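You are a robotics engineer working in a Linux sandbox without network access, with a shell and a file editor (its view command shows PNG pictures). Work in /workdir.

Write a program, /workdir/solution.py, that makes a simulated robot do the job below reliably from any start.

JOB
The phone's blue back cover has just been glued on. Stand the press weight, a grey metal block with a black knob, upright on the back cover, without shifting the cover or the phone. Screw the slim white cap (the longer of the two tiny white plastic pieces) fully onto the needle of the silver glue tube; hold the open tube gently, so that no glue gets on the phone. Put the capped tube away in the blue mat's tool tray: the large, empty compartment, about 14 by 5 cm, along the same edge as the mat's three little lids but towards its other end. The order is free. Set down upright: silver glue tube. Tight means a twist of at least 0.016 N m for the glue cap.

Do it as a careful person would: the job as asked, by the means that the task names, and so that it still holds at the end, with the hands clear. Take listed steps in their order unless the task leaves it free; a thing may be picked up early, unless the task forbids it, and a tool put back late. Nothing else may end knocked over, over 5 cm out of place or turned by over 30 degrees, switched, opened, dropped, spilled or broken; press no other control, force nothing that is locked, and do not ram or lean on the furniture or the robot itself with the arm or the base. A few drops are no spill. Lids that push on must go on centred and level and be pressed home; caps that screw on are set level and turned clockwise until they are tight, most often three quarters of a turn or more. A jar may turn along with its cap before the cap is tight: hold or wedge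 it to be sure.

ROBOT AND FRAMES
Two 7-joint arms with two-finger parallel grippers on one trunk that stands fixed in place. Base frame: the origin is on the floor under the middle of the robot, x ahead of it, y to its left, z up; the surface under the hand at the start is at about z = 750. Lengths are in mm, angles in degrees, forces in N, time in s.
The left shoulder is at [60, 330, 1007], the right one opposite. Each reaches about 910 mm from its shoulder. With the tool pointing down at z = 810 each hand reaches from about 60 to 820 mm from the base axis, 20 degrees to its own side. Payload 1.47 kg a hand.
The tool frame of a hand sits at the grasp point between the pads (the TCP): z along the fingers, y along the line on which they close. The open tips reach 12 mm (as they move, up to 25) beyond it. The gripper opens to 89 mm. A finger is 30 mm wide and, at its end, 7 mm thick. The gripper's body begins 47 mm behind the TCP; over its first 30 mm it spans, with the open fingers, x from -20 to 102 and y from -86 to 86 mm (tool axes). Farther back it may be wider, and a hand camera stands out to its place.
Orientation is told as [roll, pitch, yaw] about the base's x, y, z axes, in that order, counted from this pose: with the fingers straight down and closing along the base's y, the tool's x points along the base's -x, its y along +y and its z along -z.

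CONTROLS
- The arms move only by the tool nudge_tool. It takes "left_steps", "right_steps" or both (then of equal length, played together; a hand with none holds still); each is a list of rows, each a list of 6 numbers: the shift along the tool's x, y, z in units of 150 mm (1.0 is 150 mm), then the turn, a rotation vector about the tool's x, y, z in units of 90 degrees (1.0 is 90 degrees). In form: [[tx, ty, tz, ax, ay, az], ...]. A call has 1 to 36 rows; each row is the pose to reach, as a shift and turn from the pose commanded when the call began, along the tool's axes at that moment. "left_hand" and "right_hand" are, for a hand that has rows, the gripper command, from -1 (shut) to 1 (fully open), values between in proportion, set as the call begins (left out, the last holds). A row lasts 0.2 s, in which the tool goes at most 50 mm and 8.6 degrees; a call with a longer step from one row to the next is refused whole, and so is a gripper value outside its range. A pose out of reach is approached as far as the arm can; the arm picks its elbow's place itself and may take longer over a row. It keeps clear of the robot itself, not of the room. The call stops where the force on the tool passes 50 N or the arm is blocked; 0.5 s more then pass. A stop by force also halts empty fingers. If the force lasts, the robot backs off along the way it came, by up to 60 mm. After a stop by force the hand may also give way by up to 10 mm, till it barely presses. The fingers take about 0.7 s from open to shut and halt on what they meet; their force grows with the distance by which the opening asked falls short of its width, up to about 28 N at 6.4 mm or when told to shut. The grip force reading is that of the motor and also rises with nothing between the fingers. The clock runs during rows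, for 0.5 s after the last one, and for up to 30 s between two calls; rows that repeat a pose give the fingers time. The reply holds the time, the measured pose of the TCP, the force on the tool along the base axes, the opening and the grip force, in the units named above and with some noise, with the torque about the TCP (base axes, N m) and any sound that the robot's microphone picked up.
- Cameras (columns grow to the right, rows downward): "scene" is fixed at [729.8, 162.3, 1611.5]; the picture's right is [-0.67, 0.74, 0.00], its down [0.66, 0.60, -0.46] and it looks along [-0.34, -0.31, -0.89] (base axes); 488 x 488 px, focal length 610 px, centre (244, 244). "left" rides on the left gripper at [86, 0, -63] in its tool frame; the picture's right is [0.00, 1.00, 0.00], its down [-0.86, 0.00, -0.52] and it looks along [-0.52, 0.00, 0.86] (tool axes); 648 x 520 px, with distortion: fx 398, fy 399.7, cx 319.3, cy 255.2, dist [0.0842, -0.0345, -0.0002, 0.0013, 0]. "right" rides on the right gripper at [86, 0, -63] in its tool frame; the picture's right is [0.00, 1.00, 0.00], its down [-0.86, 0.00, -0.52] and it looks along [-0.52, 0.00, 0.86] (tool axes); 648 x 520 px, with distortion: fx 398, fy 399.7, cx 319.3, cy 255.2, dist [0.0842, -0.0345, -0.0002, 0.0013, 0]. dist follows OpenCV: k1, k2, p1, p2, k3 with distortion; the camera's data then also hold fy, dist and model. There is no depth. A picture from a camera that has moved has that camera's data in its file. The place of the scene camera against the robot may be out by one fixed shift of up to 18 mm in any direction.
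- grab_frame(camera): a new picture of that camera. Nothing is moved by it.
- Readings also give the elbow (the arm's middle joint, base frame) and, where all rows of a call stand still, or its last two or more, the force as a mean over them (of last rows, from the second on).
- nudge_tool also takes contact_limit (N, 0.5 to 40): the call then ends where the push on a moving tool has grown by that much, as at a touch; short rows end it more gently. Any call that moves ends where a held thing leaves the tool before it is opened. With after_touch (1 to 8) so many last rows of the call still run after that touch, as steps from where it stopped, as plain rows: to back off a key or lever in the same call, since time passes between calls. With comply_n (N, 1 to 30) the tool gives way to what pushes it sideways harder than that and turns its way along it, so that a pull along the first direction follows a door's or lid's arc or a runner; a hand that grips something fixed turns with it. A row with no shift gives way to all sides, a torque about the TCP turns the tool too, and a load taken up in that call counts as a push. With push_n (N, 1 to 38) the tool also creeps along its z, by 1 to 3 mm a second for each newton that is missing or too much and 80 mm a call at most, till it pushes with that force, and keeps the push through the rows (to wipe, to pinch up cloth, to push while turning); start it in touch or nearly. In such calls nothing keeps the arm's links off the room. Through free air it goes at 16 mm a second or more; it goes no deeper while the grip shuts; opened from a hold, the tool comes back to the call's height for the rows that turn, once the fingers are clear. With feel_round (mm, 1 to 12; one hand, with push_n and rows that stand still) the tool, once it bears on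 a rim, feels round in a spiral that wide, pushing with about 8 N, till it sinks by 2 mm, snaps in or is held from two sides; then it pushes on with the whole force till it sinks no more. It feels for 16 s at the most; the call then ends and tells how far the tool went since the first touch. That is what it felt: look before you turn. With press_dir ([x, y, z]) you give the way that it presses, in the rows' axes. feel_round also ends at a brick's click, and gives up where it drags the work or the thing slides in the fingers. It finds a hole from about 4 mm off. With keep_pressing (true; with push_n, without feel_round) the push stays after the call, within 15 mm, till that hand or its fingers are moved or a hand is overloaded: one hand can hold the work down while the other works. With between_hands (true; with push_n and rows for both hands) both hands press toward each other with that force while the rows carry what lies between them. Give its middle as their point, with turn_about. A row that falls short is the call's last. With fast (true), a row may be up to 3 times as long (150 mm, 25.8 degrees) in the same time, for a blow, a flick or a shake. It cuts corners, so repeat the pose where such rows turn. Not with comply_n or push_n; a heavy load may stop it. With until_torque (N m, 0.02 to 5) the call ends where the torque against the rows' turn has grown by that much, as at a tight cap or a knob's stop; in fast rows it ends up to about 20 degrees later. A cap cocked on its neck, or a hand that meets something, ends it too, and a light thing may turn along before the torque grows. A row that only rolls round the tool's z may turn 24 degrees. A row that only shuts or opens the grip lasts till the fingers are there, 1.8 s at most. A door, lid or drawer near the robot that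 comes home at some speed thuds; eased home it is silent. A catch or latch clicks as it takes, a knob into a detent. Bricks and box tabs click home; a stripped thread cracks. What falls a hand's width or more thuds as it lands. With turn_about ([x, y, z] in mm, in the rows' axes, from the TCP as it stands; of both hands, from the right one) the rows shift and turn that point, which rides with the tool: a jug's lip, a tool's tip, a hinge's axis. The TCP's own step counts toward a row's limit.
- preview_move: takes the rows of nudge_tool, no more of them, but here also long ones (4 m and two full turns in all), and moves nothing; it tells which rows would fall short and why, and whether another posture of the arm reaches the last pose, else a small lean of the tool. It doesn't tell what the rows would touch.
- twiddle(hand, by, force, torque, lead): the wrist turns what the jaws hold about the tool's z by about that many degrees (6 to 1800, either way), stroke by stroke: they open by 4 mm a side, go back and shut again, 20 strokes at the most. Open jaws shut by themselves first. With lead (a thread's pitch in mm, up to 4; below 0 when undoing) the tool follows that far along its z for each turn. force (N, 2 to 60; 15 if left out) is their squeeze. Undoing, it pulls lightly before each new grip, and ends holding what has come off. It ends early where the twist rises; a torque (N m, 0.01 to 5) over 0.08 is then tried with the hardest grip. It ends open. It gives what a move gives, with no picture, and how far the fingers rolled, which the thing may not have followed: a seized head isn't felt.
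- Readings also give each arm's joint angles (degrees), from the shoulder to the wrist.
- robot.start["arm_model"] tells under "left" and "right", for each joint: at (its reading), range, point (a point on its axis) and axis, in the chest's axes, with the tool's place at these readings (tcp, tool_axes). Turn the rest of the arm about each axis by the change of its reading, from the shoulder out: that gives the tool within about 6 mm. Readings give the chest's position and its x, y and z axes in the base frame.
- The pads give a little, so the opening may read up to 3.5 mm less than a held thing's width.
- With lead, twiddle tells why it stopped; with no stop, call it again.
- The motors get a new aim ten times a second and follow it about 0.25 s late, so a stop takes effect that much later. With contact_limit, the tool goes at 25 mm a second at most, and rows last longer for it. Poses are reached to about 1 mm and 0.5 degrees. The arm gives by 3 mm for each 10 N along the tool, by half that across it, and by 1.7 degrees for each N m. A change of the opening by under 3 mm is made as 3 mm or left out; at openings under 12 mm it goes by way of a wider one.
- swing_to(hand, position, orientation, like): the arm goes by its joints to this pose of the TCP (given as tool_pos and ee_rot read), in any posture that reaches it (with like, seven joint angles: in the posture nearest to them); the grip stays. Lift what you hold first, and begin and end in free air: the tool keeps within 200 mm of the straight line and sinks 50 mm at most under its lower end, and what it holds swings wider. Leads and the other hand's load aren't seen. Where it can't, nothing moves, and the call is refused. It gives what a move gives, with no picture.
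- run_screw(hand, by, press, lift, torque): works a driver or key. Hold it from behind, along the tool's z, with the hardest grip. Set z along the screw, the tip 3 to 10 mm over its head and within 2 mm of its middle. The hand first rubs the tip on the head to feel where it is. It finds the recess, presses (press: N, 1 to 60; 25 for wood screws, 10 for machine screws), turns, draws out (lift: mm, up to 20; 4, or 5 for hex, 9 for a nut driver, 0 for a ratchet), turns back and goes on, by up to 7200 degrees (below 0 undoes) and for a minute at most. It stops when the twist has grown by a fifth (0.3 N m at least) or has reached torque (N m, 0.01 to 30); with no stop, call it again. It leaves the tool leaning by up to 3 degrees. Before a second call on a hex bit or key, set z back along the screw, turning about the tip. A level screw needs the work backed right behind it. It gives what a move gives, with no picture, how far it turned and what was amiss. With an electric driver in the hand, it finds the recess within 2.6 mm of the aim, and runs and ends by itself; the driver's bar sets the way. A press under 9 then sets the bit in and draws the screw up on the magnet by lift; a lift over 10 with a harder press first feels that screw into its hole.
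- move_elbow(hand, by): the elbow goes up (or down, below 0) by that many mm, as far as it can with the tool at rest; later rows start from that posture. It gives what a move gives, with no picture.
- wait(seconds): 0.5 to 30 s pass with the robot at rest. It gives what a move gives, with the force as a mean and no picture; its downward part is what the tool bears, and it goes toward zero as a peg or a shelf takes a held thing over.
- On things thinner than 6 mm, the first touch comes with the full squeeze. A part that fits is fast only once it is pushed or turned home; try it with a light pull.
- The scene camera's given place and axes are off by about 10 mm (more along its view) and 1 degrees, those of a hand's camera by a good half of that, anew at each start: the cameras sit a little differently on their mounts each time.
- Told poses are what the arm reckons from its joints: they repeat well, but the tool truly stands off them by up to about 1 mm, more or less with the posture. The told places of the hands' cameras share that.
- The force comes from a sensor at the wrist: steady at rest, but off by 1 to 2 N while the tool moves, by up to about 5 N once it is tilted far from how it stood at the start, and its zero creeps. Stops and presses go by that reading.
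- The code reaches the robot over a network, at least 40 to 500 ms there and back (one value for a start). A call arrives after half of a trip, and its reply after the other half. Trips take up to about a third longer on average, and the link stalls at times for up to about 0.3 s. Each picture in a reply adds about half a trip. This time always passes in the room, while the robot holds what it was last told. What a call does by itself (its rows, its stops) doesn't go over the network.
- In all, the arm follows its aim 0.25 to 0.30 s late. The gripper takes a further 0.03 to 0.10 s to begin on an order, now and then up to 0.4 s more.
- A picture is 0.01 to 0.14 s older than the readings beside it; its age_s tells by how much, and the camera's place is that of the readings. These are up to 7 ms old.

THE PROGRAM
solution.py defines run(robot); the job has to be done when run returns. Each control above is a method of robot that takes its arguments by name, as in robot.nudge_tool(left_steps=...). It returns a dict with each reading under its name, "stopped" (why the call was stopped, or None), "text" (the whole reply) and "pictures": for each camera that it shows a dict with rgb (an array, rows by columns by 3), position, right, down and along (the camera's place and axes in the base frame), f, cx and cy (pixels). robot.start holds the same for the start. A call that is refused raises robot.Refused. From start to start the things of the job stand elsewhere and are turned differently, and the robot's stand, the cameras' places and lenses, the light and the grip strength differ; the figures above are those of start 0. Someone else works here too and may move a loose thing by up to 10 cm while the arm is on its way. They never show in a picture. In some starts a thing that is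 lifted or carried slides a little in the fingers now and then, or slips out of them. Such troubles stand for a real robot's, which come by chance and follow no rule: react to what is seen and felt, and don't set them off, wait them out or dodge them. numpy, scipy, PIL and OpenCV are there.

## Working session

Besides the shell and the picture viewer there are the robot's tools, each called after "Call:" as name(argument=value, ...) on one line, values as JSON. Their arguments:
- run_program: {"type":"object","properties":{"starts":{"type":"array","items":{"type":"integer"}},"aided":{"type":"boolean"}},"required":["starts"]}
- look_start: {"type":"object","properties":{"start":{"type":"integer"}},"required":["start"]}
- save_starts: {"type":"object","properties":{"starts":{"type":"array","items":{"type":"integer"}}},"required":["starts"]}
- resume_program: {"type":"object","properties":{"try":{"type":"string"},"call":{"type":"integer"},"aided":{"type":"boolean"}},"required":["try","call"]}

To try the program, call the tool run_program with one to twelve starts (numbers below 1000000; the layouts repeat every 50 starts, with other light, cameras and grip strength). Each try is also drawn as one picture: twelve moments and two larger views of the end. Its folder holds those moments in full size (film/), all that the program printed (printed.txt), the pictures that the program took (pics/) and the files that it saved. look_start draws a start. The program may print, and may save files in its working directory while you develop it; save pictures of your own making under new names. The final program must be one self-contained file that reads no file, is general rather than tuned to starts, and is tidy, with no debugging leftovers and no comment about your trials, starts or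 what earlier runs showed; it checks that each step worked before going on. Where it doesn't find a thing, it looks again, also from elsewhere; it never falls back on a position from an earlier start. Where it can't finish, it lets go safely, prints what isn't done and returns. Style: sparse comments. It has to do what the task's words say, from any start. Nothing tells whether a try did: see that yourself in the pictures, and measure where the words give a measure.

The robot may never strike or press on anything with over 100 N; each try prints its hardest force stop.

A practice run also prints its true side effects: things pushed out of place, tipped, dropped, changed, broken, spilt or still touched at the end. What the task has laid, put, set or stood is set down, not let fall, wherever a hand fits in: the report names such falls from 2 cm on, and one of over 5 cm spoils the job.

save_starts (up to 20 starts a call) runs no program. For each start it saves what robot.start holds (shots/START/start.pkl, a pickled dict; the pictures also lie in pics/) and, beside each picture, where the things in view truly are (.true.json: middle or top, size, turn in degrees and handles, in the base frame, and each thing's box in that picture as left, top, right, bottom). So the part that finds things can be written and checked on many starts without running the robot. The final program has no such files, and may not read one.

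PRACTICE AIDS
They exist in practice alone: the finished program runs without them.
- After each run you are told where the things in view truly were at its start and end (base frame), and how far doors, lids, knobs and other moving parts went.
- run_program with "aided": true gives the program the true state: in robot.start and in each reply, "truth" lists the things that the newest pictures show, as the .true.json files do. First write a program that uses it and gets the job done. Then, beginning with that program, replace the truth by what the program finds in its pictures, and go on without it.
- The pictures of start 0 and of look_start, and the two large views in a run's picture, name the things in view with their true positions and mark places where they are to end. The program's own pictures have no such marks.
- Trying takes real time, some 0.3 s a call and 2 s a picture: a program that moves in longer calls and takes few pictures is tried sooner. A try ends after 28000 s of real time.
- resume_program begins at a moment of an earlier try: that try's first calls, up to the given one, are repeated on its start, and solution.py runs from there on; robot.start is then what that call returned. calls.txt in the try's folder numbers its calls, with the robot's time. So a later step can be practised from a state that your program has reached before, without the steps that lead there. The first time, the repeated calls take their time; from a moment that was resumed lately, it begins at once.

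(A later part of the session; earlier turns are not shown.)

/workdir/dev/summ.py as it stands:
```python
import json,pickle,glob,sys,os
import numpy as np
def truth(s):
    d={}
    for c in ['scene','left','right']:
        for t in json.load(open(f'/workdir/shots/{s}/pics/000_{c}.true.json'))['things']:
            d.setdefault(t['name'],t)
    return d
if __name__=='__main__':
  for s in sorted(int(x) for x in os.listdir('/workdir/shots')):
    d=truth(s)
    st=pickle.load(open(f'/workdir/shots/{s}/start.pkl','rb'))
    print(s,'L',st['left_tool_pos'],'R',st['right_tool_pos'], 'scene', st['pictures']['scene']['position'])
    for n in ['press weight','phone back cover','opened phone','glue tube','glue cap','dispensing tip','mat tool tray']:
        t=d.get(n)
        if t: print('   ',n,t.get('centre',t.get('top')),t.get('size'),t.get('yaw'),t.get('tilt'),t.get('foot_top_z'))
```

```bash
cd /workdir; python3 - <<'E'
import sys,os,pickle
sys.path.insert(0,'dev')
from summ import truth
import cv2,numpy as np
for s in range(40):
    d=truth(s); st=pickle.load(open(f'shots/{s}/start.pkl','rb'))
    g=lambda n:(d[n].get('centre',d[n].get('top')),d[n].get('yaw')) if n in d else None
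    print(s,g('press weight'),g('phone back cover'),g('glue tube'),g('glue cap'),st['chest position'],st['left_ee_rot'],st['right_ee_rot'])
for k in range(3):
    ims=[cv2.imread(f'shots/{s}/pics/000_scene.png') for s in range(12*k,12*k+12)]
    cv2.imwrite(f'pics/scenes{k}.png',np.vstack([np.hstack(ims[i*4:i*4+4]) for i in range(3)]))
E
```

```text
0 ([718.0, -95.0, 776.0], 63.0) ([484.0, 25.0, 762.0], -90.0) ([501.0, -112.0, 766.0], 171.0) ([483.0, 139.0, 757.0], -175.0) [0.0, -0.1, 1007.1] [0.0, 0.0, 0.0] [-0.1, -0.3, 0.4]
1 ([719.0, -90.0, 776.0], 113.0) ([484.0, 75.0, 762.0], -90.0) ([501.0, -62.0, 766.0], 171.0) ([483.0, 189.0, 757.0], -175.0) [-0.2, 0.1, 1007.0] [0.0, 0.0, 0.0] [0.0, 0.0, 0.0]
2 ([659.0, -167.0, 776.0], -76.0) ([434.0, 25.0, 762.0], -90.0) ([451.0, -112.0, 766.0], 171.0) ([433.0, 139.0, 757.0], -175.0) [0.0, -0.1, 1007.0] [0.0, 0.0, 0.0] [0.0, 0.0, 0.0]
3 ([820.0, -4.0, 776.0], -93.0) ([434.0, 75.0, 762.0], -90.0) ([451.0, -62.0, 766.0], 171.0) ([433.0, 189.0, 757.0], -175.0) [0.1, 0.1, 1006.9] [0.0, 0.0, -0.1] [-0.1, -0.1, 0.0]
4 ([757.0, 54.0, 776.0], 80.0) ([534.0, 25.0, 762.0], -90.0) ([551.0, -112.0, 766.0], 171.0) ([533.0, 139.0, 757.0], -175.0) [0.0, 0.0, 1007.0] [0.0, 0.0, 0.1] [-0.2, 0.0, 0.0]
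5 ([719.0, -141.0, 776.0], -109.0) ([484.0, -25.0, 762.0], -90.0) ([501.0, -162.0, 766.0], 171.0) ([483.0, 89.0, 757.0], -175.0) [0.1, 0.0, 1007.0] [-0.1, 0.1, -0.1] [0.1, 0.0, 0.0]
6 ([767.0, -26.0, 776.0], 105.0) ([534.0, 75.0, 762.0], -90.0) ([551.0, -62.0, 766.0], 171.0) ([533.0, 189.0, 757.0], -175.0) [0.2, 0.1, 1006.9] [0.0, 0.0, -0.1] [0.0, -0.1, 0.0]
7 ([855.0, -333.0, 776.0], -5.0) ([484.0, -25.0, 762.0], -90.0) ([501.0, -162.0, 766.0], 171.0) ([483.0, 89.0, 757.0], -175.0) [0.1, 0.0, 1007.0] [0.1, 0.1, -0.2] [0.0, 0.0, -0.1]
8 ([718.0, -151.0, 776.0], -103.0) ([484.0, -25.0, 762.0], -90.0) ([501.0, -162.0, 766.0], 171.0) ([483.0, 89.0, 757.0], -175.0) [-0.2, 0.0, 1007.0] [0.0, -0.1, 0.1] [0.0, -0.1, -0.1]
9 ([663.0, -85.0, 776.0], -67.0) ([434.0, -25.0, 762.0], -90.0) ([451.0, -162.0, 766.0], 171.0) ([433.0, 89.0, 757.0], -175.0) [-0.1, 0.0, 1007.0] [0.0, 0.0, 0.0] [0.0, 0.0, -0.1]
10 ([755.0, -44.0, 776.0], 102.0) ([534.0, 75.0, 762.0], -90.0) ([551.0, -62.0, 766.0], 171.0) ([533.0, 189.0, 757.0], -175.0) [-0.0, -0.0, 1006.9] [0.0, 0.0, -0.1] [0.0, 0.1, -0.1]
11 ([767.0, -124.0, 776.0], 75.0) ([534.0, 25.0, 762.0], -90.0) ([551.0, -112.0, 766.0], 171.0) ([533.0, 139.0, 757.0], -175.0) [-0.0, 0.0, 1006.9] [0.1, 0.0, 0.1] [0.0, 0.0, 0.0]
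12 ([669.0, -31.0, 776.0], -91.0) ([434.0, -25.0, 762.0], -90.0) ([451.0, -162.0, 766.0], 171.0) ([433.0, 89.0, 757.0], -175.0) [-0.1, 0.0, 1007.0] [0.0, 0.0, 0.0] [0.0, 0.0, -0.1]
13 ([754.0, -25.0, 776.0], 96.0) ([384.0, 25.0, 762.0], -90.0) ([401.0, -112.0, 766.0], 171.0) ([383.0, 139.0, 757.0], -175.0) [0.0, -0.1, 1006.9] [0.0, 0.0, 0.1] [0.0, 0.0, 0.0]
14 ([713.0, -171.0, 776.0], 77.0) ([484.0, -25.0, 762.0], -90.0) ([501.0, -162.0, 766.0], 171.0) ([483.0, 89.0, 757.0], -175.0) [0.1, -0.0, 1007.1] [0.0, 0.0, 0.0] [0.0, 0.0, 0.0]
15 ([704.0, -46.0, 776.0], 85.0) ([484.0, -25.0, 762.0], -90.0) ([501.0, -162.0, 766.0], 171.0) ([483.0, 89.0, 757.0], -175.0) [-0.0, -0.0, 1007.1] [0.1, 0.0, -0.2] [-0.1, 0.0, 0.0]
16 ([719.0, 19.0, 776.0], -100.0) ([484.0, 25.0, 762.0], -90.0) ([501.0, -112.0, 766.0], 171.0) ([483.0, 139.0, 757.0], -175.0) [-0.1, 0.1, 1007.0] [0.1, 0.2, -0.1] [0.0, -0.1, 0.0]
17 ([832.0, -71.0, 776.0], 175.0) ([484.0, 25.0, 762.0], -90.0) ([501.0, -112.0, 766.0], 171.0) ([483.0, 139.0, 757.0], -175.0) [0.0, -0.2, 1007.0] [0.0, 0.1, 0.1] [0.2, 0.1, -0.1]
18 ([714.0, -86.0, 776.0], 105.0) ([484.0, 25.0, 762.0], -90.0) ([501.0, -112.0, 766.0], 171.0) ([483.0, 139.0, 757.0], -175.0) [-0.1, -0.1, 1007.0] [0.0, 0.0, 0.0] [0.1, -0.1, 0.0]
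19 ([753.0, -113.0, 776.0], 82.0) ([534.0, 25.0, 762.0], -90.0) ([551.0, -112.0, 766.0], 171.0) ([533.0, 139.0, 757.0], -175.0) [0.0, 0.0, 1007.1] [0.0, 0.0, -0.1] [0.0, -0.1, -0.1]
20 ([673.0, -24.0, 776.0], -81.0) ([434.0, -25.0, 762.0], -90.0) ([451.0, -162.0, 766.0], 171.0) ([433.0, 89.0, 757.0], -175.0) [0.1, 0.0, 1006.9] [0.0, 0.0, 0.0] [0.0, 0.0, 0.0]
21 ([819.0, -62.0, 776.0], 8.0) ([434.0, 25.0, 762.0], -90.0) ([451.0, -112.0, 766.0], 171.0) ([433.0, 139.0, 757.0], -175.0) [-0.1, -0.0, 1007.0] [0.0, 0.0, 0.0] [0.1, -0.1, -0.1]
22 ([802.0, -123.0, 776.0], -180.0) ([534.0, -25.0, 762.0], -90.0) ([551.0, -162.0, 766.0], 171.0) ([533.0, 89.0, 757.0], -175.0) [-0.0, -0.0, 1007.1] [-0.1, -0.1, 0.0] [0.0, 0.0, 0.0]
23 ([708.0, -142.0, 776.0], 97.0) ([484.0, 25.0, 762.0], -90.0) ([501.0, -112.0, 766.0], 171.0) ([483.0, 139.0, 757.0], -175.0) [0.0, -0.0, 1006.9] [-0.1, 0.0, 0.1] [0.0, 0.0, 0.0]
24 ([714.0, -68.0, 776.0], 89.0) ([484.0, 25.0, 762.0], -90.0) ([501.0, -112.0, 766.0], 171.0) ([483.0, 139.0, 757.0], -175.0) [-0.0, 0.0, 1007.2] [0.0, 0.1, 0.0] [0.0, 0.0, -0.1]
25 ([771.0, -182.0, 776.0], 89.0) ([534.0, -25.0, 762.0], -90.0) ([551.0, -162.0, 766.0], 171.0) ([533.0, 89.0, 757.0], -175.0) [0.1, 0.1, 1007.1] [0.0, 0.0, 0.0] [0.0, 0.0, 0.0]
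26 ([712.0, -238.0, 776.0], 89.0) ([484.0, -25.0, 762.0], -90.0) ([501.0, -162.0, 766.0], 171.0) ([483.0, 89.0, 757.0], -175.0) [-0.0, -0.1, 1007.0] [0.0, 0.0, 0.0] [0.0, 0.0, 0.0]
27 ([820.0, -53.0, 776.0], -50.0) ([434.0, 25.0, 762.0], -90.0) ([451.0, -112.0, 766.0], 171.0) ([433.0, 139.0, 757.0], -175.0) [0.0, 0.1, 1007.1] [0.0, 0.0, -0.1] [0.1, 0.0, 0.1]
28 ([666.0, -212.0, 776.0], -62.0) ([434.0, -25.0, 762.0], -90.0) ([451.0, -162.0, 766.0], 171.0) ([433.0, 89.0, 757.0], -175.0) [-0.2, 0.0, 1006.9] [0.0, 0.0, 0.0] [0.0, 0.0, 0.0]
29 ([657.0, -190.0, 776.0], 96.0) ([434.0, 25.0, 762.0], -90.0) ([451.0, -112.0, 766.0], 171.0) ([433.0, 139.0, 757.0], -175.0) [-0.2, -0.0, 1007.0] [0.0, 0.0, 0.0] [0.1, 0.0, -0.1]
30 ([669.0, 60.0, 776.0], 107.0) ([434.0, 75.0, 762.0], -90.0) ([451.0, -62.0, 766.0], 171.0) ([432.0, 189.0, 757.0], -175.0) [0.0, 0.1, 1006.9] [0.0, 0.0, 0.0] [0.0, 0.0, 0.0]
31 ([869.0, 41.0, 776.0], 7.0) ([484.0, 25.0, 762.0], -90.0) ([501.0, -112.0, 766.0], 171.0) ([483.0, 139.0, 757.0], -175.0) [0.0, -0.0, 1007.0] [0.0, 0.1, 0.1] [0.0, -0.1, -0.1]
32 ([778.0, -137.0, 776.0], 91.0) ([534.0, 25.0, 762.0], -90.0) ([551.0, -112.0, 766.0], 171.0) ([533.0, 139.0, 757.0], -175.0) [-0.0, 0.1, 1007.0] [0.0, 0.0, 0.0] [-0.3, -0.1, 0.1]
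33 ([898.0, -320.0, 776.0], 0.0) ([534.0, -25.0, 762.0], -90.0) ([551.0, -162.0, 766.0], 171.0) ([533.0, 89.0, 757.0], -175.0) [-0.1, -0.0, 1006.8] [0.0, 0.0, 0.0] [0.1, 0.0, 0.0]
34 ([715.0, 12.0, 776.0], -104.0) ([484.0, 75.0, 762.0], -90.0) ([501.0, -62.0, 766.0], 171.0) ([483.0, 189.0, 757.0], -175.0) [-0.0, -0.2, 1007.0] [0.0, 0.0, 0.0] [0.0, 0.0, 0.0]
35 ([885.0, -232.0, 776.0], -171.0) ([534.0, 75.0, 762.0], -90.0) ([551.0, -62.0, 766.0], 171.0) ([533.0, 189.0, 757.0], -175.0) [-0.1, -0.0, 1007.1] [0.0, 0.0, -0.1] [0.0, 0.0, 0.0]
36 ([765.0, -217.0, 776.0], -115.0) ([534.0, -25.0, 762.0], -90.0) ([551.0, -162.0, 766.0], 171.0) ([533.0, 89.0, 757.0], -175.0) [-0.1, 0.2, 1007.0] [0.0, 0.0, 0.0] [0.1, 0.0, 0.0]
37 ([767.0, -72.0, 776.0], 73.0) ([534.0, 25.0, 762.0], -90.0) ([551.0, -112.0, 766.0], 171.0) ([533.0, 139.0, 757.0], -175.0) [0.1, 0.0, 1007.1] [0.0, 0.0, 0.0] [0.1, 0.0, 0.0]
38 ([716.0, -151.0, 776.0], 75.0) ([484.0, 25.0, 762.0], -90.0) ([501.0, -112.0, 766.0], 171.0) ([482.0, 139.0, 757.0], -175.0) [0.1, 0.2, 1007.1] [0.0, 0.1, 0.1] [0.0, 0.0, 0.0]
39 ([819.0, 0.0, 776.0], -87.0) ([434.0, 75.0, 762.0], -90.0) ([451.0, -62.0, 766.0], 171.0) ([432.0, 189.0, 757.0], -175.0) [0.2, -0.0, 1007.2] [0.0, 0.0, 0.0] [0.0, 0.0, 0.0]
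```

View /workdir/pics/scenes0.png

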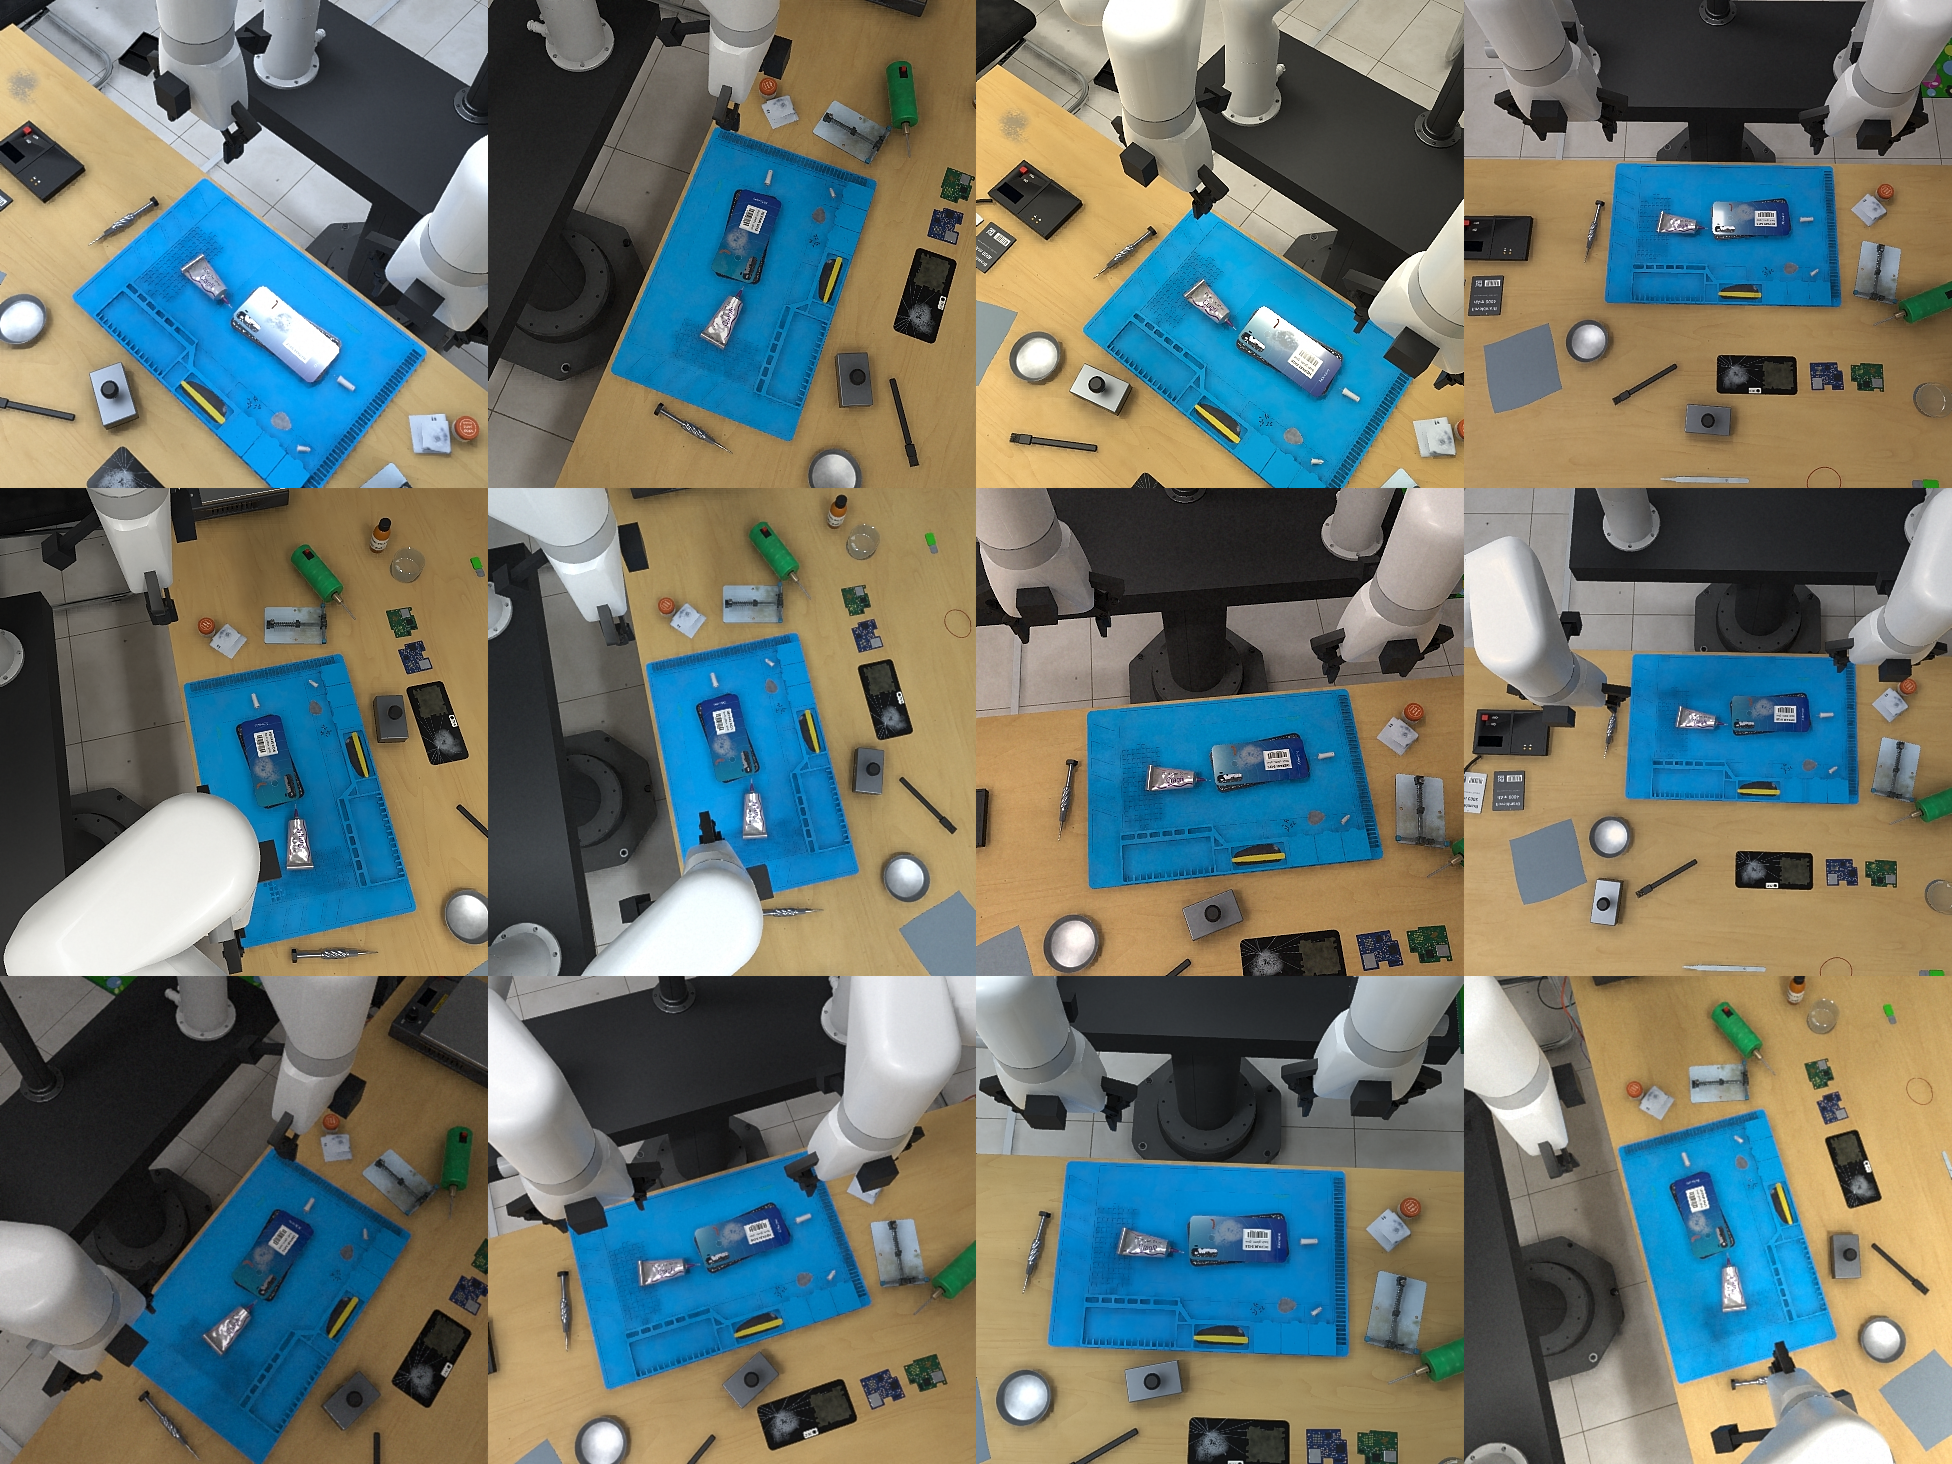

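```bash
cd /workdir; cat > dev/explib.py <<'E'
import numpy as np, cv2, pickle, time
from scipy.spatial.transform import Rotation as Rot
R0 = np.diag([-1.0, 1.0, -1.0])
def ori(r,p,y): return Rot.from_euler('xyz',[r,p,y],degrees=True).as_matrix() @ R0
def rpy(R): return Rot.from_matrix(R @ R0).as_euler('xyz',degrees=True)
class Bot:
    def __init__(s, robot):
        s.r=robot; s.last=dict(robot.start); s.cmd={}
        for h in ('left','right'): s.cmd[h]=s.pose(h)
        s.log=[]
    def pose(s,h): return np.array(s.last[h+'_tool_pos'],float), ori(*s.last[h+'_ee_rot'])
    def take(s,rep):
        s.last.update(rep); return rep
    def rows(s,h,p,R,speed=40,turn=8,n=None):
        p0,Ra=s.cmd[h]
        d=Ra.T@(np.array(p,float)-p0); w=Rot.from_matrix(Ra.T@R).as_rotvec(degrees=True)
        if n is None: n=int(max(1,np.ceil(np.linalg.norm(d)/speed),np.ceil(np.linalg.norm(w)/turn)))
        return [list(d*k/n/150)+list(w*k/n/90) for k in range(1,n+1)]
    def go(s,h,p=None,R=None,grip=None,speed=40,turn=8,hold=0,**kw):
        if p is None: p=s.cmd[h][0]
        if R is None: R=s.cmd[h][1]
        rows=s.rows(h,p,R,speed,turn)
        rows+= [rows[-1]]*hold
        a={h+'_steps':[[float(x) for x in r] for r in rows]}
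        if grip is not None: a[h+'_hand']=float(np.clip(grip/44.4-1,-1,1))
        rep=s.take(s.r.nudge_tool(**a,**kw))
        s.cmd[h]=(np.array(p,float),R)
        if rep['stopped'] or kw.get('push_n') or kw.get('comply_n') or np.linalg.norm(s.pose(h)[0]-p)>4:
            print('  stopped',rep['stopped'],np.round(s.pose(h)[0]-p,1)); s.cmd[h]=s.pose(h)
        return rep
    def say(s,tag,h):
        L=s.last
        print(tag,'t',L['clock'],h,L[h+'_tool_pos'],L[h+'_ee_rot'],'F',L[h+'_ft_force'],'T',L[h+'_ft_torque'],'w',L[h+'_width'],'g',L[h+'_finger_force'],'q',L[h+'_joint angles'])
    def snap(s,c,name):
        rep=s.take(s.r.grab_frame(camera=c)); p=rep['pictures'][c]
        cv2.imwrite(name+'.png',p['rgb'][:,:,::-1]); return rep
def thing(rep,n):
    for t in rep['truth']:
        if t['name']==n: return t
E
cat > dev/e1.py <<'E'
def run(robot):
    b=Bot(robot)
    print(type(robot.start['truth']), str(robot.start['truth'])[:300])
    t0=time.time()
    rep=b.go('right',[500,-100,830],ori(0,0,0)); print(time.time()-t0, list(rep.keys()), list(rep['pictures'].keys())); print(rep['text'][:1500])
    b.snap('right','a_tube_top')
    b.go('right',[501,-100,800],ori(0,-30,0)); b.say('b','right'); b.snap('right','b_tube')
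    b.go('right',[540,-90,810],ori(0,30,0)); b.say('c','right'); b.snap('right','c_tube')
    b.go('right',[660,-137,810],ori(0,20,0)); b.say('d','right'); b.snap('right','d_tray')
    b.go('right',[660,-137,860],ori(0,0,0))
    b.go('right',[718,-95,830],ori(0,-20,0)); b.say('e','right'); b.snap('right','e_weight')
    b.go('right',[450,-250,950],ori(0,0,0))
    b.go('left',[483,139,790],ori(0,0,0)); b.say('f','left'); b.snap('left','f_cap')
    b.go('left',[483,139,790],ori(0,0,90)); b.say('g','left'); b.snap('left','g_cap')
    b.go('left',[483,139,790],ori(0,-25,90)); b.say('h','left'); b.snap('left','h_cap')
    b.go('left',[483,139,850],ori(0,0,0))
    b.go('left',[520,25,830],ori(0,20,0)); b.say('i','left'); b.snap('left','i_phone')
    b.go('left',grip=0,hold=4); b.snap('left','j_shut')
E
cat dev/explib.py dev/e1.py > solution.py
```

```text
(no output)
```

Call:
run_program(starts=[0], aided=true)

```text
start 0: the program ran to its end; ended at 26 s after 23 calls; force stops 0; side effects: none; picture: runs/004_start0/film.png
truly, at the start (base frame, mm): press weight middle [718.0, -95.0, 776.0], turned 63.0 degrees; phone back cover middle [484.0, 25.0, 762.0], turned -90.0 degrees; glue tube middle [501.0, -112.0, 766.0], turned 171.0 degrees; mat tool tray top [622.0, -137.0, 753.0], turned -90.0 degrees; glue cap middle [483.0, 139.0, 757.0], turned -175.0 degrees; paste jar lid middle [423.0, 300.0, 769.0], turned -90.0 degrees; stained wipe middle [458.0, 271.0, 754.0], its own corners [[463.0, 239.0, 750.0], [457.0, 232.0, 751.0], [450.0, 239.0, 752.0], [450.0, 248.0, 753.0]], 31% lying open; solder paste jar middle [423.0, 300.0, 760.0], turned -90.0 degrees; holder thumb screw middle [546.0, 282.0, 772.0], turned to 0.0 degrees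 (shut 0.0, open 360.0); opened phone middle [484.0, 25.0, 757.0], turned -83.0 degrees; screwdriver swivel cap middle [455.0, -286.0, 759.0], turned to 0.0 degrees (shut 0.0, open 360.0); dispensing tip middle [593.0, 151.0, 756.0], turned -144.0 degrees; holder backstop middle [546.0, 282.0, 760.0], slid to 0.0 (shut 0.0, open 20.0); metal opening pick middle [585.0, 105.0, 755.0], turned -90.0 degrees; sensor ribbon middle [462.0, -18.0, 762.0]; precision screwdriver middle [520.0, -297.0, 757.0], turned 81.0 degrees
truly, at the end (base frame, mm): press weight middle [718.0, -95.0, 776.0], turned 63.0 degrees; phone back cover middle [484.0, 25.0, 762.0], turned -90.0 degrees; glue tube middle [501.0, -112.0, 766.0], turned 171.0 degrees; mat tool tray top [622.0, -137.0, 753.0], turned -90.0 degrees; opened phone middle [484.0, 25.0, 757.0], turned -83.0 degrees; silicone repair mat middle [510.0, -31.0, 754.0], turned -90.0 degrees; sensor ribbon middle [462.0, -18.0, 762.0]; tiny phone screw middle [585.0, 58.0, 754.0], turned 169.0 degrees; tiny phone screw middle [589.0, 66.0, 754.0], turned 100.0 degrees; tiny phone screw middle [592.0, 62.0, 754.0], turned 50.0 degrees; tiny phone screw middle [592.0, 68.0, 754.0], turned 35.0 degrees; metal opening pick middle [585.0, 105.0, 755.0], turned -90.0 degrees; plastic pry card middle [634.0, 3.0, 753.0], turned -90.0 degrees; glue cap middle [483.0, 139.0, 757.0], turned -175.0 degrees; yellow spudger middle [640.0, 3.0, 757.0], turned -90.0 degrees; right mat lid middle [635.0, 74.0, 759.0], turned to -0.0 degrees (shut 0.0, open 150.0)
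truly, parts that move: holder thumb screw turns from 0 (shut) to 360 (open) degrees: 0 at the start, 0 to 0 on the way, 0 at the end; screwdriver swivel cap turns from 0 (shut) to 360 (open) degrees: 0 at the start, 0 to 0 on the way, 0 at the end; holder backstop slides from 0 (shut) to 20 (open) mm: 0 at the start, 0 to 0 on the way, 0 at the end; right mat lid turns from 0 (shut) to 150 (open) degrees: -0 at the start, -0 to -0 on the way, -0 at the end; middle mat lid turns from 0 (shut) to 150 (open) degrees: -0 at the start, -0 to -0 on the way, -0 at the end; left mat lid turns from 0 (shut) to 150 (open) degrees: -0 at the start, -0 to -0 on the way, -0 at the end
 2.0], 'yaw': -90.0, 'tilt': 1, 'foot_top_z': [760.0, 763.0]}, {'name': 'glu
1.0319747924804688 ['stopped', 'text', 'clock', 'left_tool_pos', 'left_ee_rot', 'left_ft_force', 'left_ft_torque', 'left_width', 'left_finger_force', 'left_joint angles', 'left_elbow', 'right_tool_pos', 'right_ee_rot', 'right_ft_force', 'right_ft_torque', 'right_width', 'right_finger_force', 'right_joint angles', 'right_elbow', "right joints allow a turn about the tool's z of", 'chest position', 'chest axes', 'truth', 'pictures'] []
clock: 1.8
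left_tool_pos: [435.0, 158.6, 990.3]
left_ee_rot: [0.0, 0.0, 0.0]
left_ft_force: [0.0, 0.2, 0.1]
left_ft_torque: [-0.03, 0.0, 0.01]
left_width: 88.8
left_finger_force: 0.1
left_joint angles: [39.3, -12.1, -13.6, 125.6, -3.1, 66.3, -152.7]
left_elbow: [58.9, 347.0, 1303.8]
right_tool_pos: [500.0, -100.1, 830.1]
right_ee_rot: [0.0, 0.2, 0.1]
right_ft_force: [0.3, 0.1, 0.1]
right_ft_torque: [0.0, 0.06, 0.0]
right_width: 88.8
right_finger_force: 0.2
right_joint angles: [77.1, 25.3, -52.4, 119.9, 27.4, 47.6, -172.0]
right_elbow: [135.1, -189.0, 1258.0]
right joints allow a turn about the tool's z of: [360.0, -10.0]
chest position: [0.0, -0.0, 1007.1]
chest axes: [[1.0, 0.0, 0.0], [0.0, 1.0, -0.0001], [0.0, 0.0001, 1.0]]
b t 3.3 right [500.3, -100.2, 800.4] [0.0, -29.8, -0.2] F [0.4, -0.2, -0.1] T [0.03, 0.06, 0.03] w 88.8 g 0.0 q [86.7, 24.8, -51.1, 143.4, 13.9, -2.5, -151.6]
c t 5.8 right [539.7, -89.7, 810.1] [0.1, 30.1, 0.2] F [-0.5, 0.2, 0.0] T [-0.02, -0.06, 0.02] w 88.8 g 0.0 q [38.0, 49.6, -25.0, 73.4, 26.7, 91.2, -170.9]
d t 7.3 right [659.4, -136.6, 810.3] [-0.1, 19.9, 0.1] F [-0.2, 0.5, 0.2] T [-0.07, -0.03, 0.03] w 88.8 g 0.1 q [24.8, 67.2, -25.6, 39.3, 26.9, 96.6, -171.8]
e t 10.2 right [717.4, -94.6, 829.9] [-0.1, -19.9, 0.1] F [0.2, -0.2, 0.1] T [0.03, 0.04, 0.01] w 88.8 g 0.2 q [39.6, 43.8, -23.3, 87.4, 13.8, 33.5, -165.5]
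f t 14.5 left [483.0, 139.6, 790.2] [0.1, 0.1, 0.0] F [0.2, 0.0, 0.5] T [-0.01, 0.03, 0.0] w 88.8 g 0.0 q [36.5, 16.1, -12.2, 129.5, 5.8, 35.0, -159.9]
g t 17.6 left [483.0, 139.2, 790.0] [0.0, 0.2, 90.1] F [-0.1, 0.2, -0.1] T [-0.03, -0.03, 0.01] w 88.8 g 0.1 q [50.0, 17.5, -25.6, 129.5, 13.3, 35.3, -75.4]
h t 19.3 left [483.2, 138.7, 791.0] [-0.3, -25.0, 90.3] F [0.0, 0.0, 0.0] T [0.01, -0.02, 0.03] w 88.8 g 0.1 q [65.3, 28.3, -34.5, 117.3, -6.9, 52.6, -52.7]
i t 24.0 left [519.6, 24.8, 829.9] [0.1, 20.0, 0.0] F [-0.3, -0.3, 0.8] T [0.01, -0.07, 0.0] w 88.8 g 0.0 q [39.7, 38.8, -13.5, 84.4, 18.0, 76.5, -159.3]
```

```bash
cd /workdir; ls runs/004_start0 runs/004_start0/pics; cat runs/004_start0/calls.txt | cut -c1-200 | head; head -c 1500 runs/004_start0/printed.txt
cat > dev/mont.py <<'E'
import sys,cv2,numpy as np
# usage: mont.py out cols scale file[:x0,y0,x1,y1] ...
out,cols,sc=sys.argv[1],int(sys.argv[2]),float(sys.argv[3]); ims=[]
for a in sys.argv[4:]:
    f,_,c=a.partition(':'); im=cv2.imread(f)
    if c:
        x0,y0,x1,y1=map(int,c.split(',')); im=im[y0:y1,x0:x1]
    ims.append(cv2.resize(im,None,fx=sc,fy=sc,interpolation=cv2.INTER_CUBIC if sc>=1 else cv2.INTER_AREA))
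H=max(i.shape[0] for i in ims);W=max(i.shape[1] for i in ims)
rows=(len(ims)+cols-1)//cols; M=np.zeros((rows*H,cols*W,3),np.uint8)
for k,i in enumerate(ims): M[k//cols*H:k//cols*H+i.shape[0],k%cols*W:k%cols*W+i.shape[1]]=i
cv2.imwrite(out,M)
E
cd runs/004_start0; python3 ../../dev/mont.py ../../pics/m.png 3 1 a_*.png b_*.png c_*.png d_*.png e_*.png f_*.png g_*.png i_*.png j_*.png
```

```text
runs/004_start0:
a_tube_top.png
b_tube.png
c_tube.png
calls.txt
d_tray.png
e_weight.png
f_cap.png
film
film.png
g_cap.png
h_cap.png
i_phone.png
j_shut.png
pics
printed.txt
solution.py

runs/004_start0/pics:
000_left.json
000_left.png
000_right.json
000_right.png
000_scene.json
000_scene.png
002_right.json
002_right.png
004_right.json
004_right.png
007_right.json
007_right.png
009_right.json
009_right.png
012_right.json
012_right.png
016_left.json
016_left.png
018_left.json
018_left.png
021_left.json
021_left.png
024_left.json
024_left.png
027_left.json
027_left.png
1 1.8 s nudge_tool
2 1.9 s grab_frame
3 3.3 s nudge_tool
4 3.4 s grab_frame
5 5.8 s nudge_tool
6 5.9 s grab_frame
7 7.3 s nudge_tool
8 7.4 s grab_frame
9 8.8 s nudge_tool
10 10.2 s nudge_tool
<class 'list'> [{'name': 'press weight', 'centre': [718.0, -95.0, 776.0], 'size': [80.0, 48.0, 52.0], 'yaw': 63.0, 'tilt': 0, 'foot_top_z': [750.0, 802.0]}, {'name': 'phone back cover', 'centre': [484.0, 25.0, 762.0], 'size': [155.0, 72.0, 2.0], 'yaw': -90.0, 'tilt': 1, 'foot_top_z': [760.0, 763.0]}, {'name': 'glu
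1.0319747924804688 ['stopped', 'text', 'clock', 'left_tool_pos', 'left_ee_rot', 'left_ft_force', 'left_ft_torque', 'left_width', 'left_finger_force', 'left_joint angles', 'left_elbow', 'right_tool_pos', 'right_ee_rot', 'right_ft_force', 'right_ft_torque', 'right_width', 'right_finger_force', 'right_joint angles', 'right_elbow', "right joints allow a turn about the tool's z of", 'chest position', 'chest axes', 'truth', 'pictures'] []
clock: 1.8
left_tool_pos: [435.0, 158.6, 990.3]
left_ee_rot: [0.0, 0.0, 0.0]
left_ft_force: [0.0, 0.2, 0.1]
left_ft_torque: [-0.03, 0.0, 0.01]
left_width: 88.8
left_finger_force: 0.1
left_joint angles: [39.3, -12.1, -13.6, 125.6, -3.1, 66.3, -152.7]
left_elbow: [58.9, 347.0, 1303.8]
right_tool_pos: [500.0, -100.1, 830.1]
right_ee_rot: [0.0, 0.2, 0.1]
right_ft_force: [0.3, 0.1, 0.1]
right_ft_torque: [0.0, 0.06, 0.0]
right_width: 88.8
right_finger_force: 0.2
right_joint angles: [77.1, 25.3, -52.4, 119.9, 27.4, 47.6, -172.0]
right_elbow: [135.1, -189.0, 1258.0]
right joints allow a turn about the tool's z of: [360.0, -10.0]
chest position: [0.0, -0.0, 1007.1]
chest axes: [[1.0, 0.0, 0.0], [0.0, 1.0, -0.0001], [0.0, 0.0001, 1.0]]
b t 3.3 rig
```

View /workdir/pics/m.png

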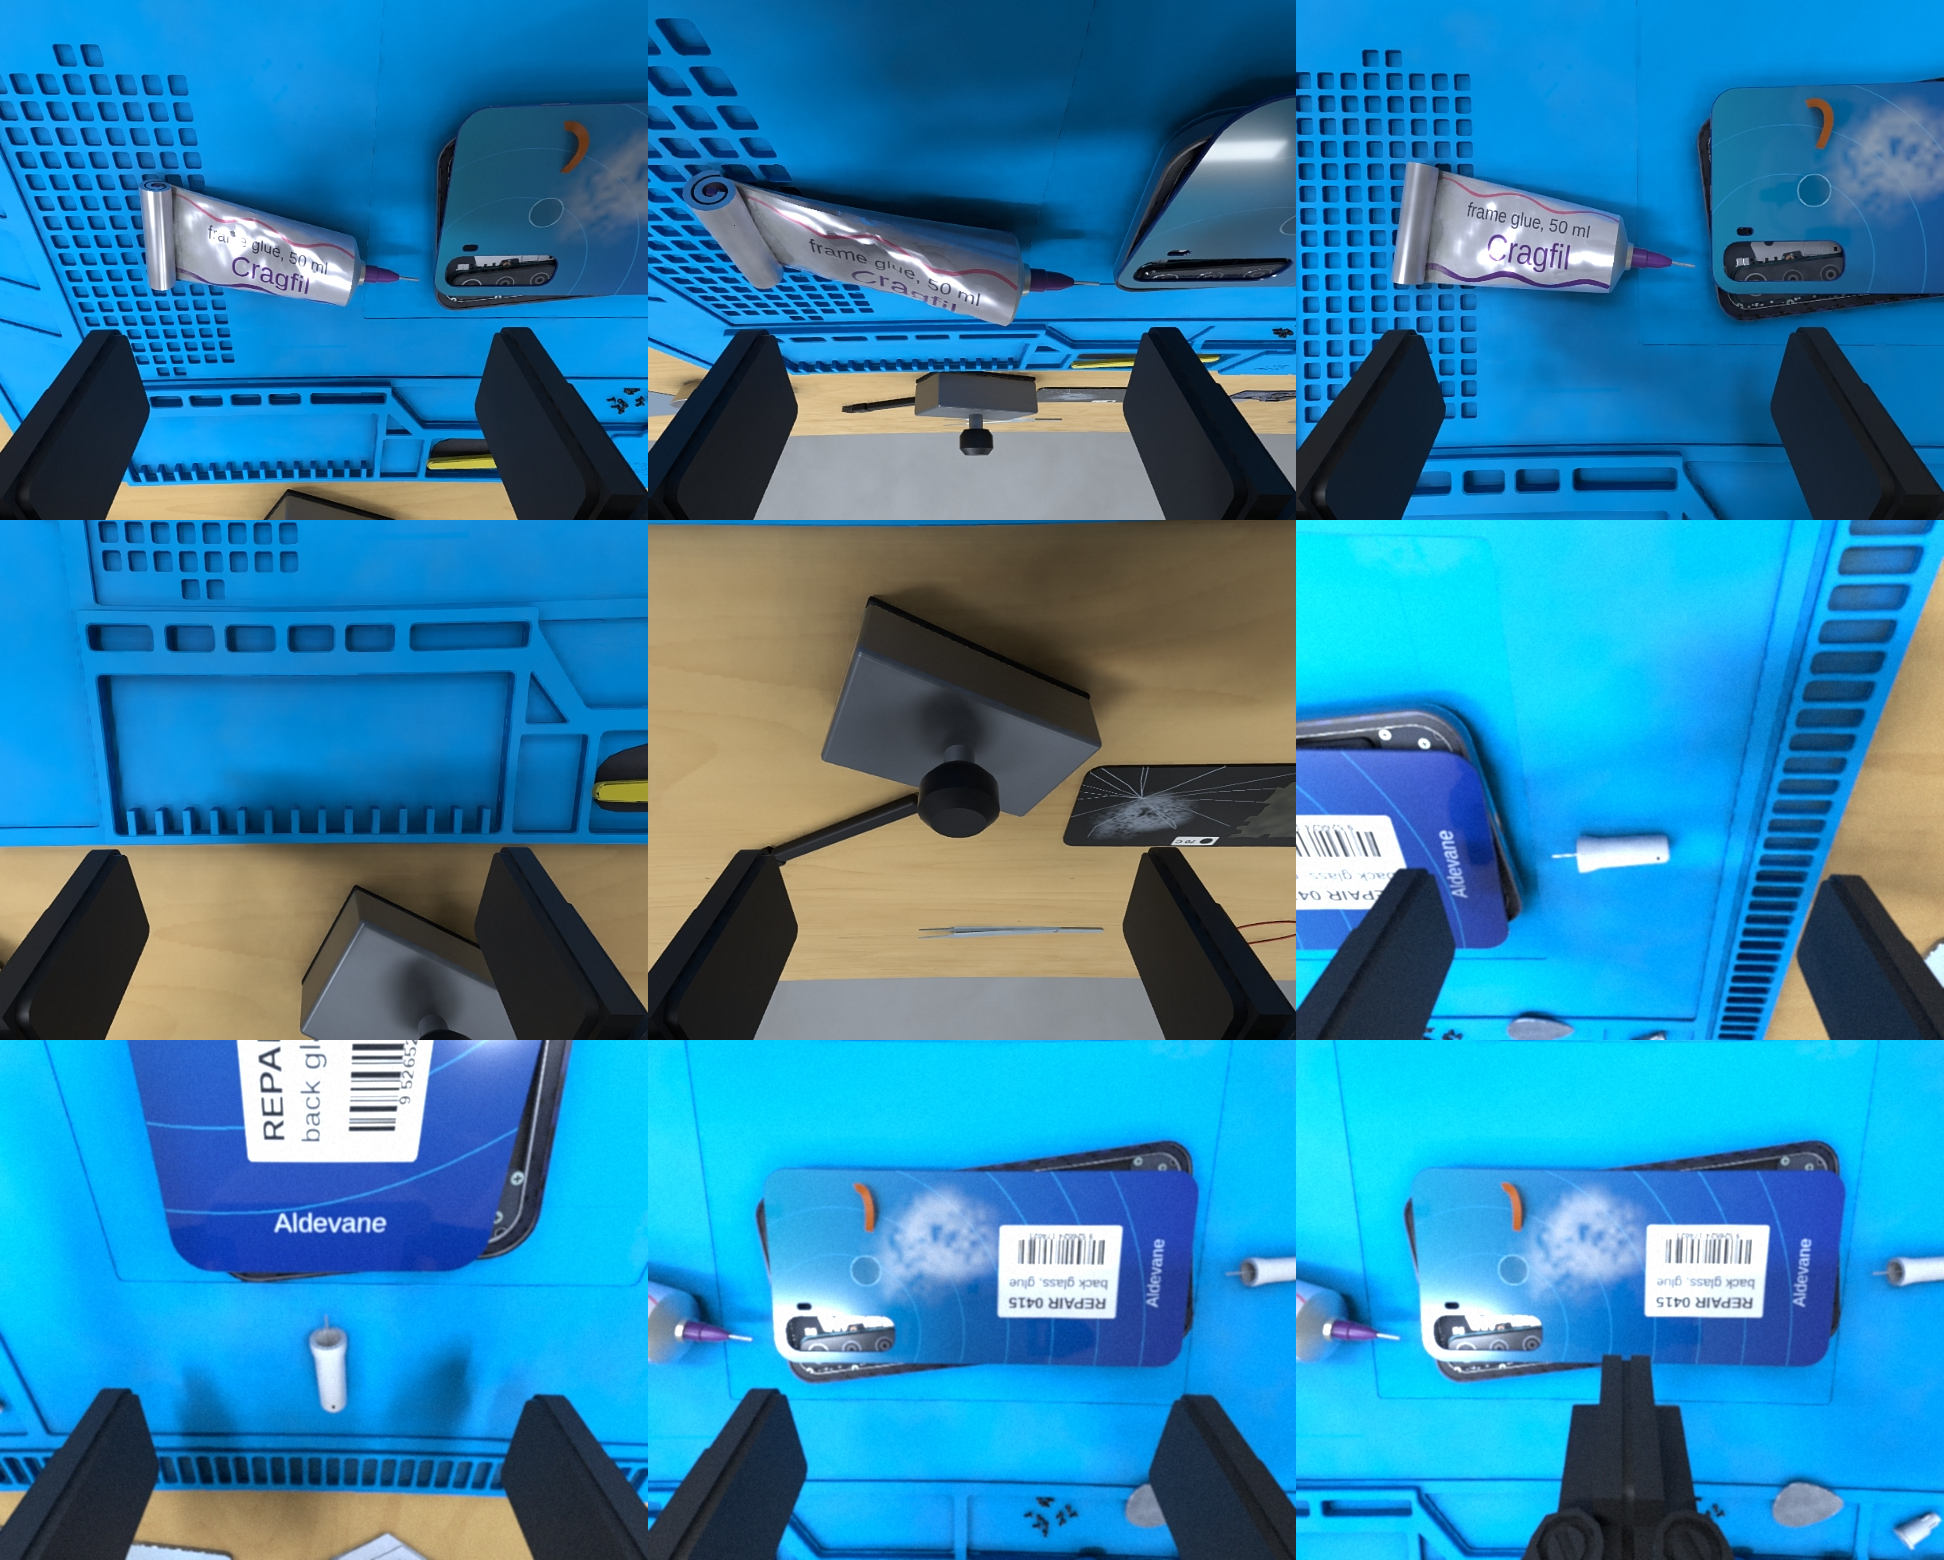

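```bash
cd /workdir/runs/004_start0; python3 ../../dev/mont.py ../../pics/m.png 3 3.4 b_tube.png:330,210,490,340 c_tube.png:280,200,440,330 b_tube.png:20,160,180,300 f_cap.png:230,270,390,400 g_cap.png:250,265,410,395 h_cap.png:250,265,410,395
```

```text
(no output)
```

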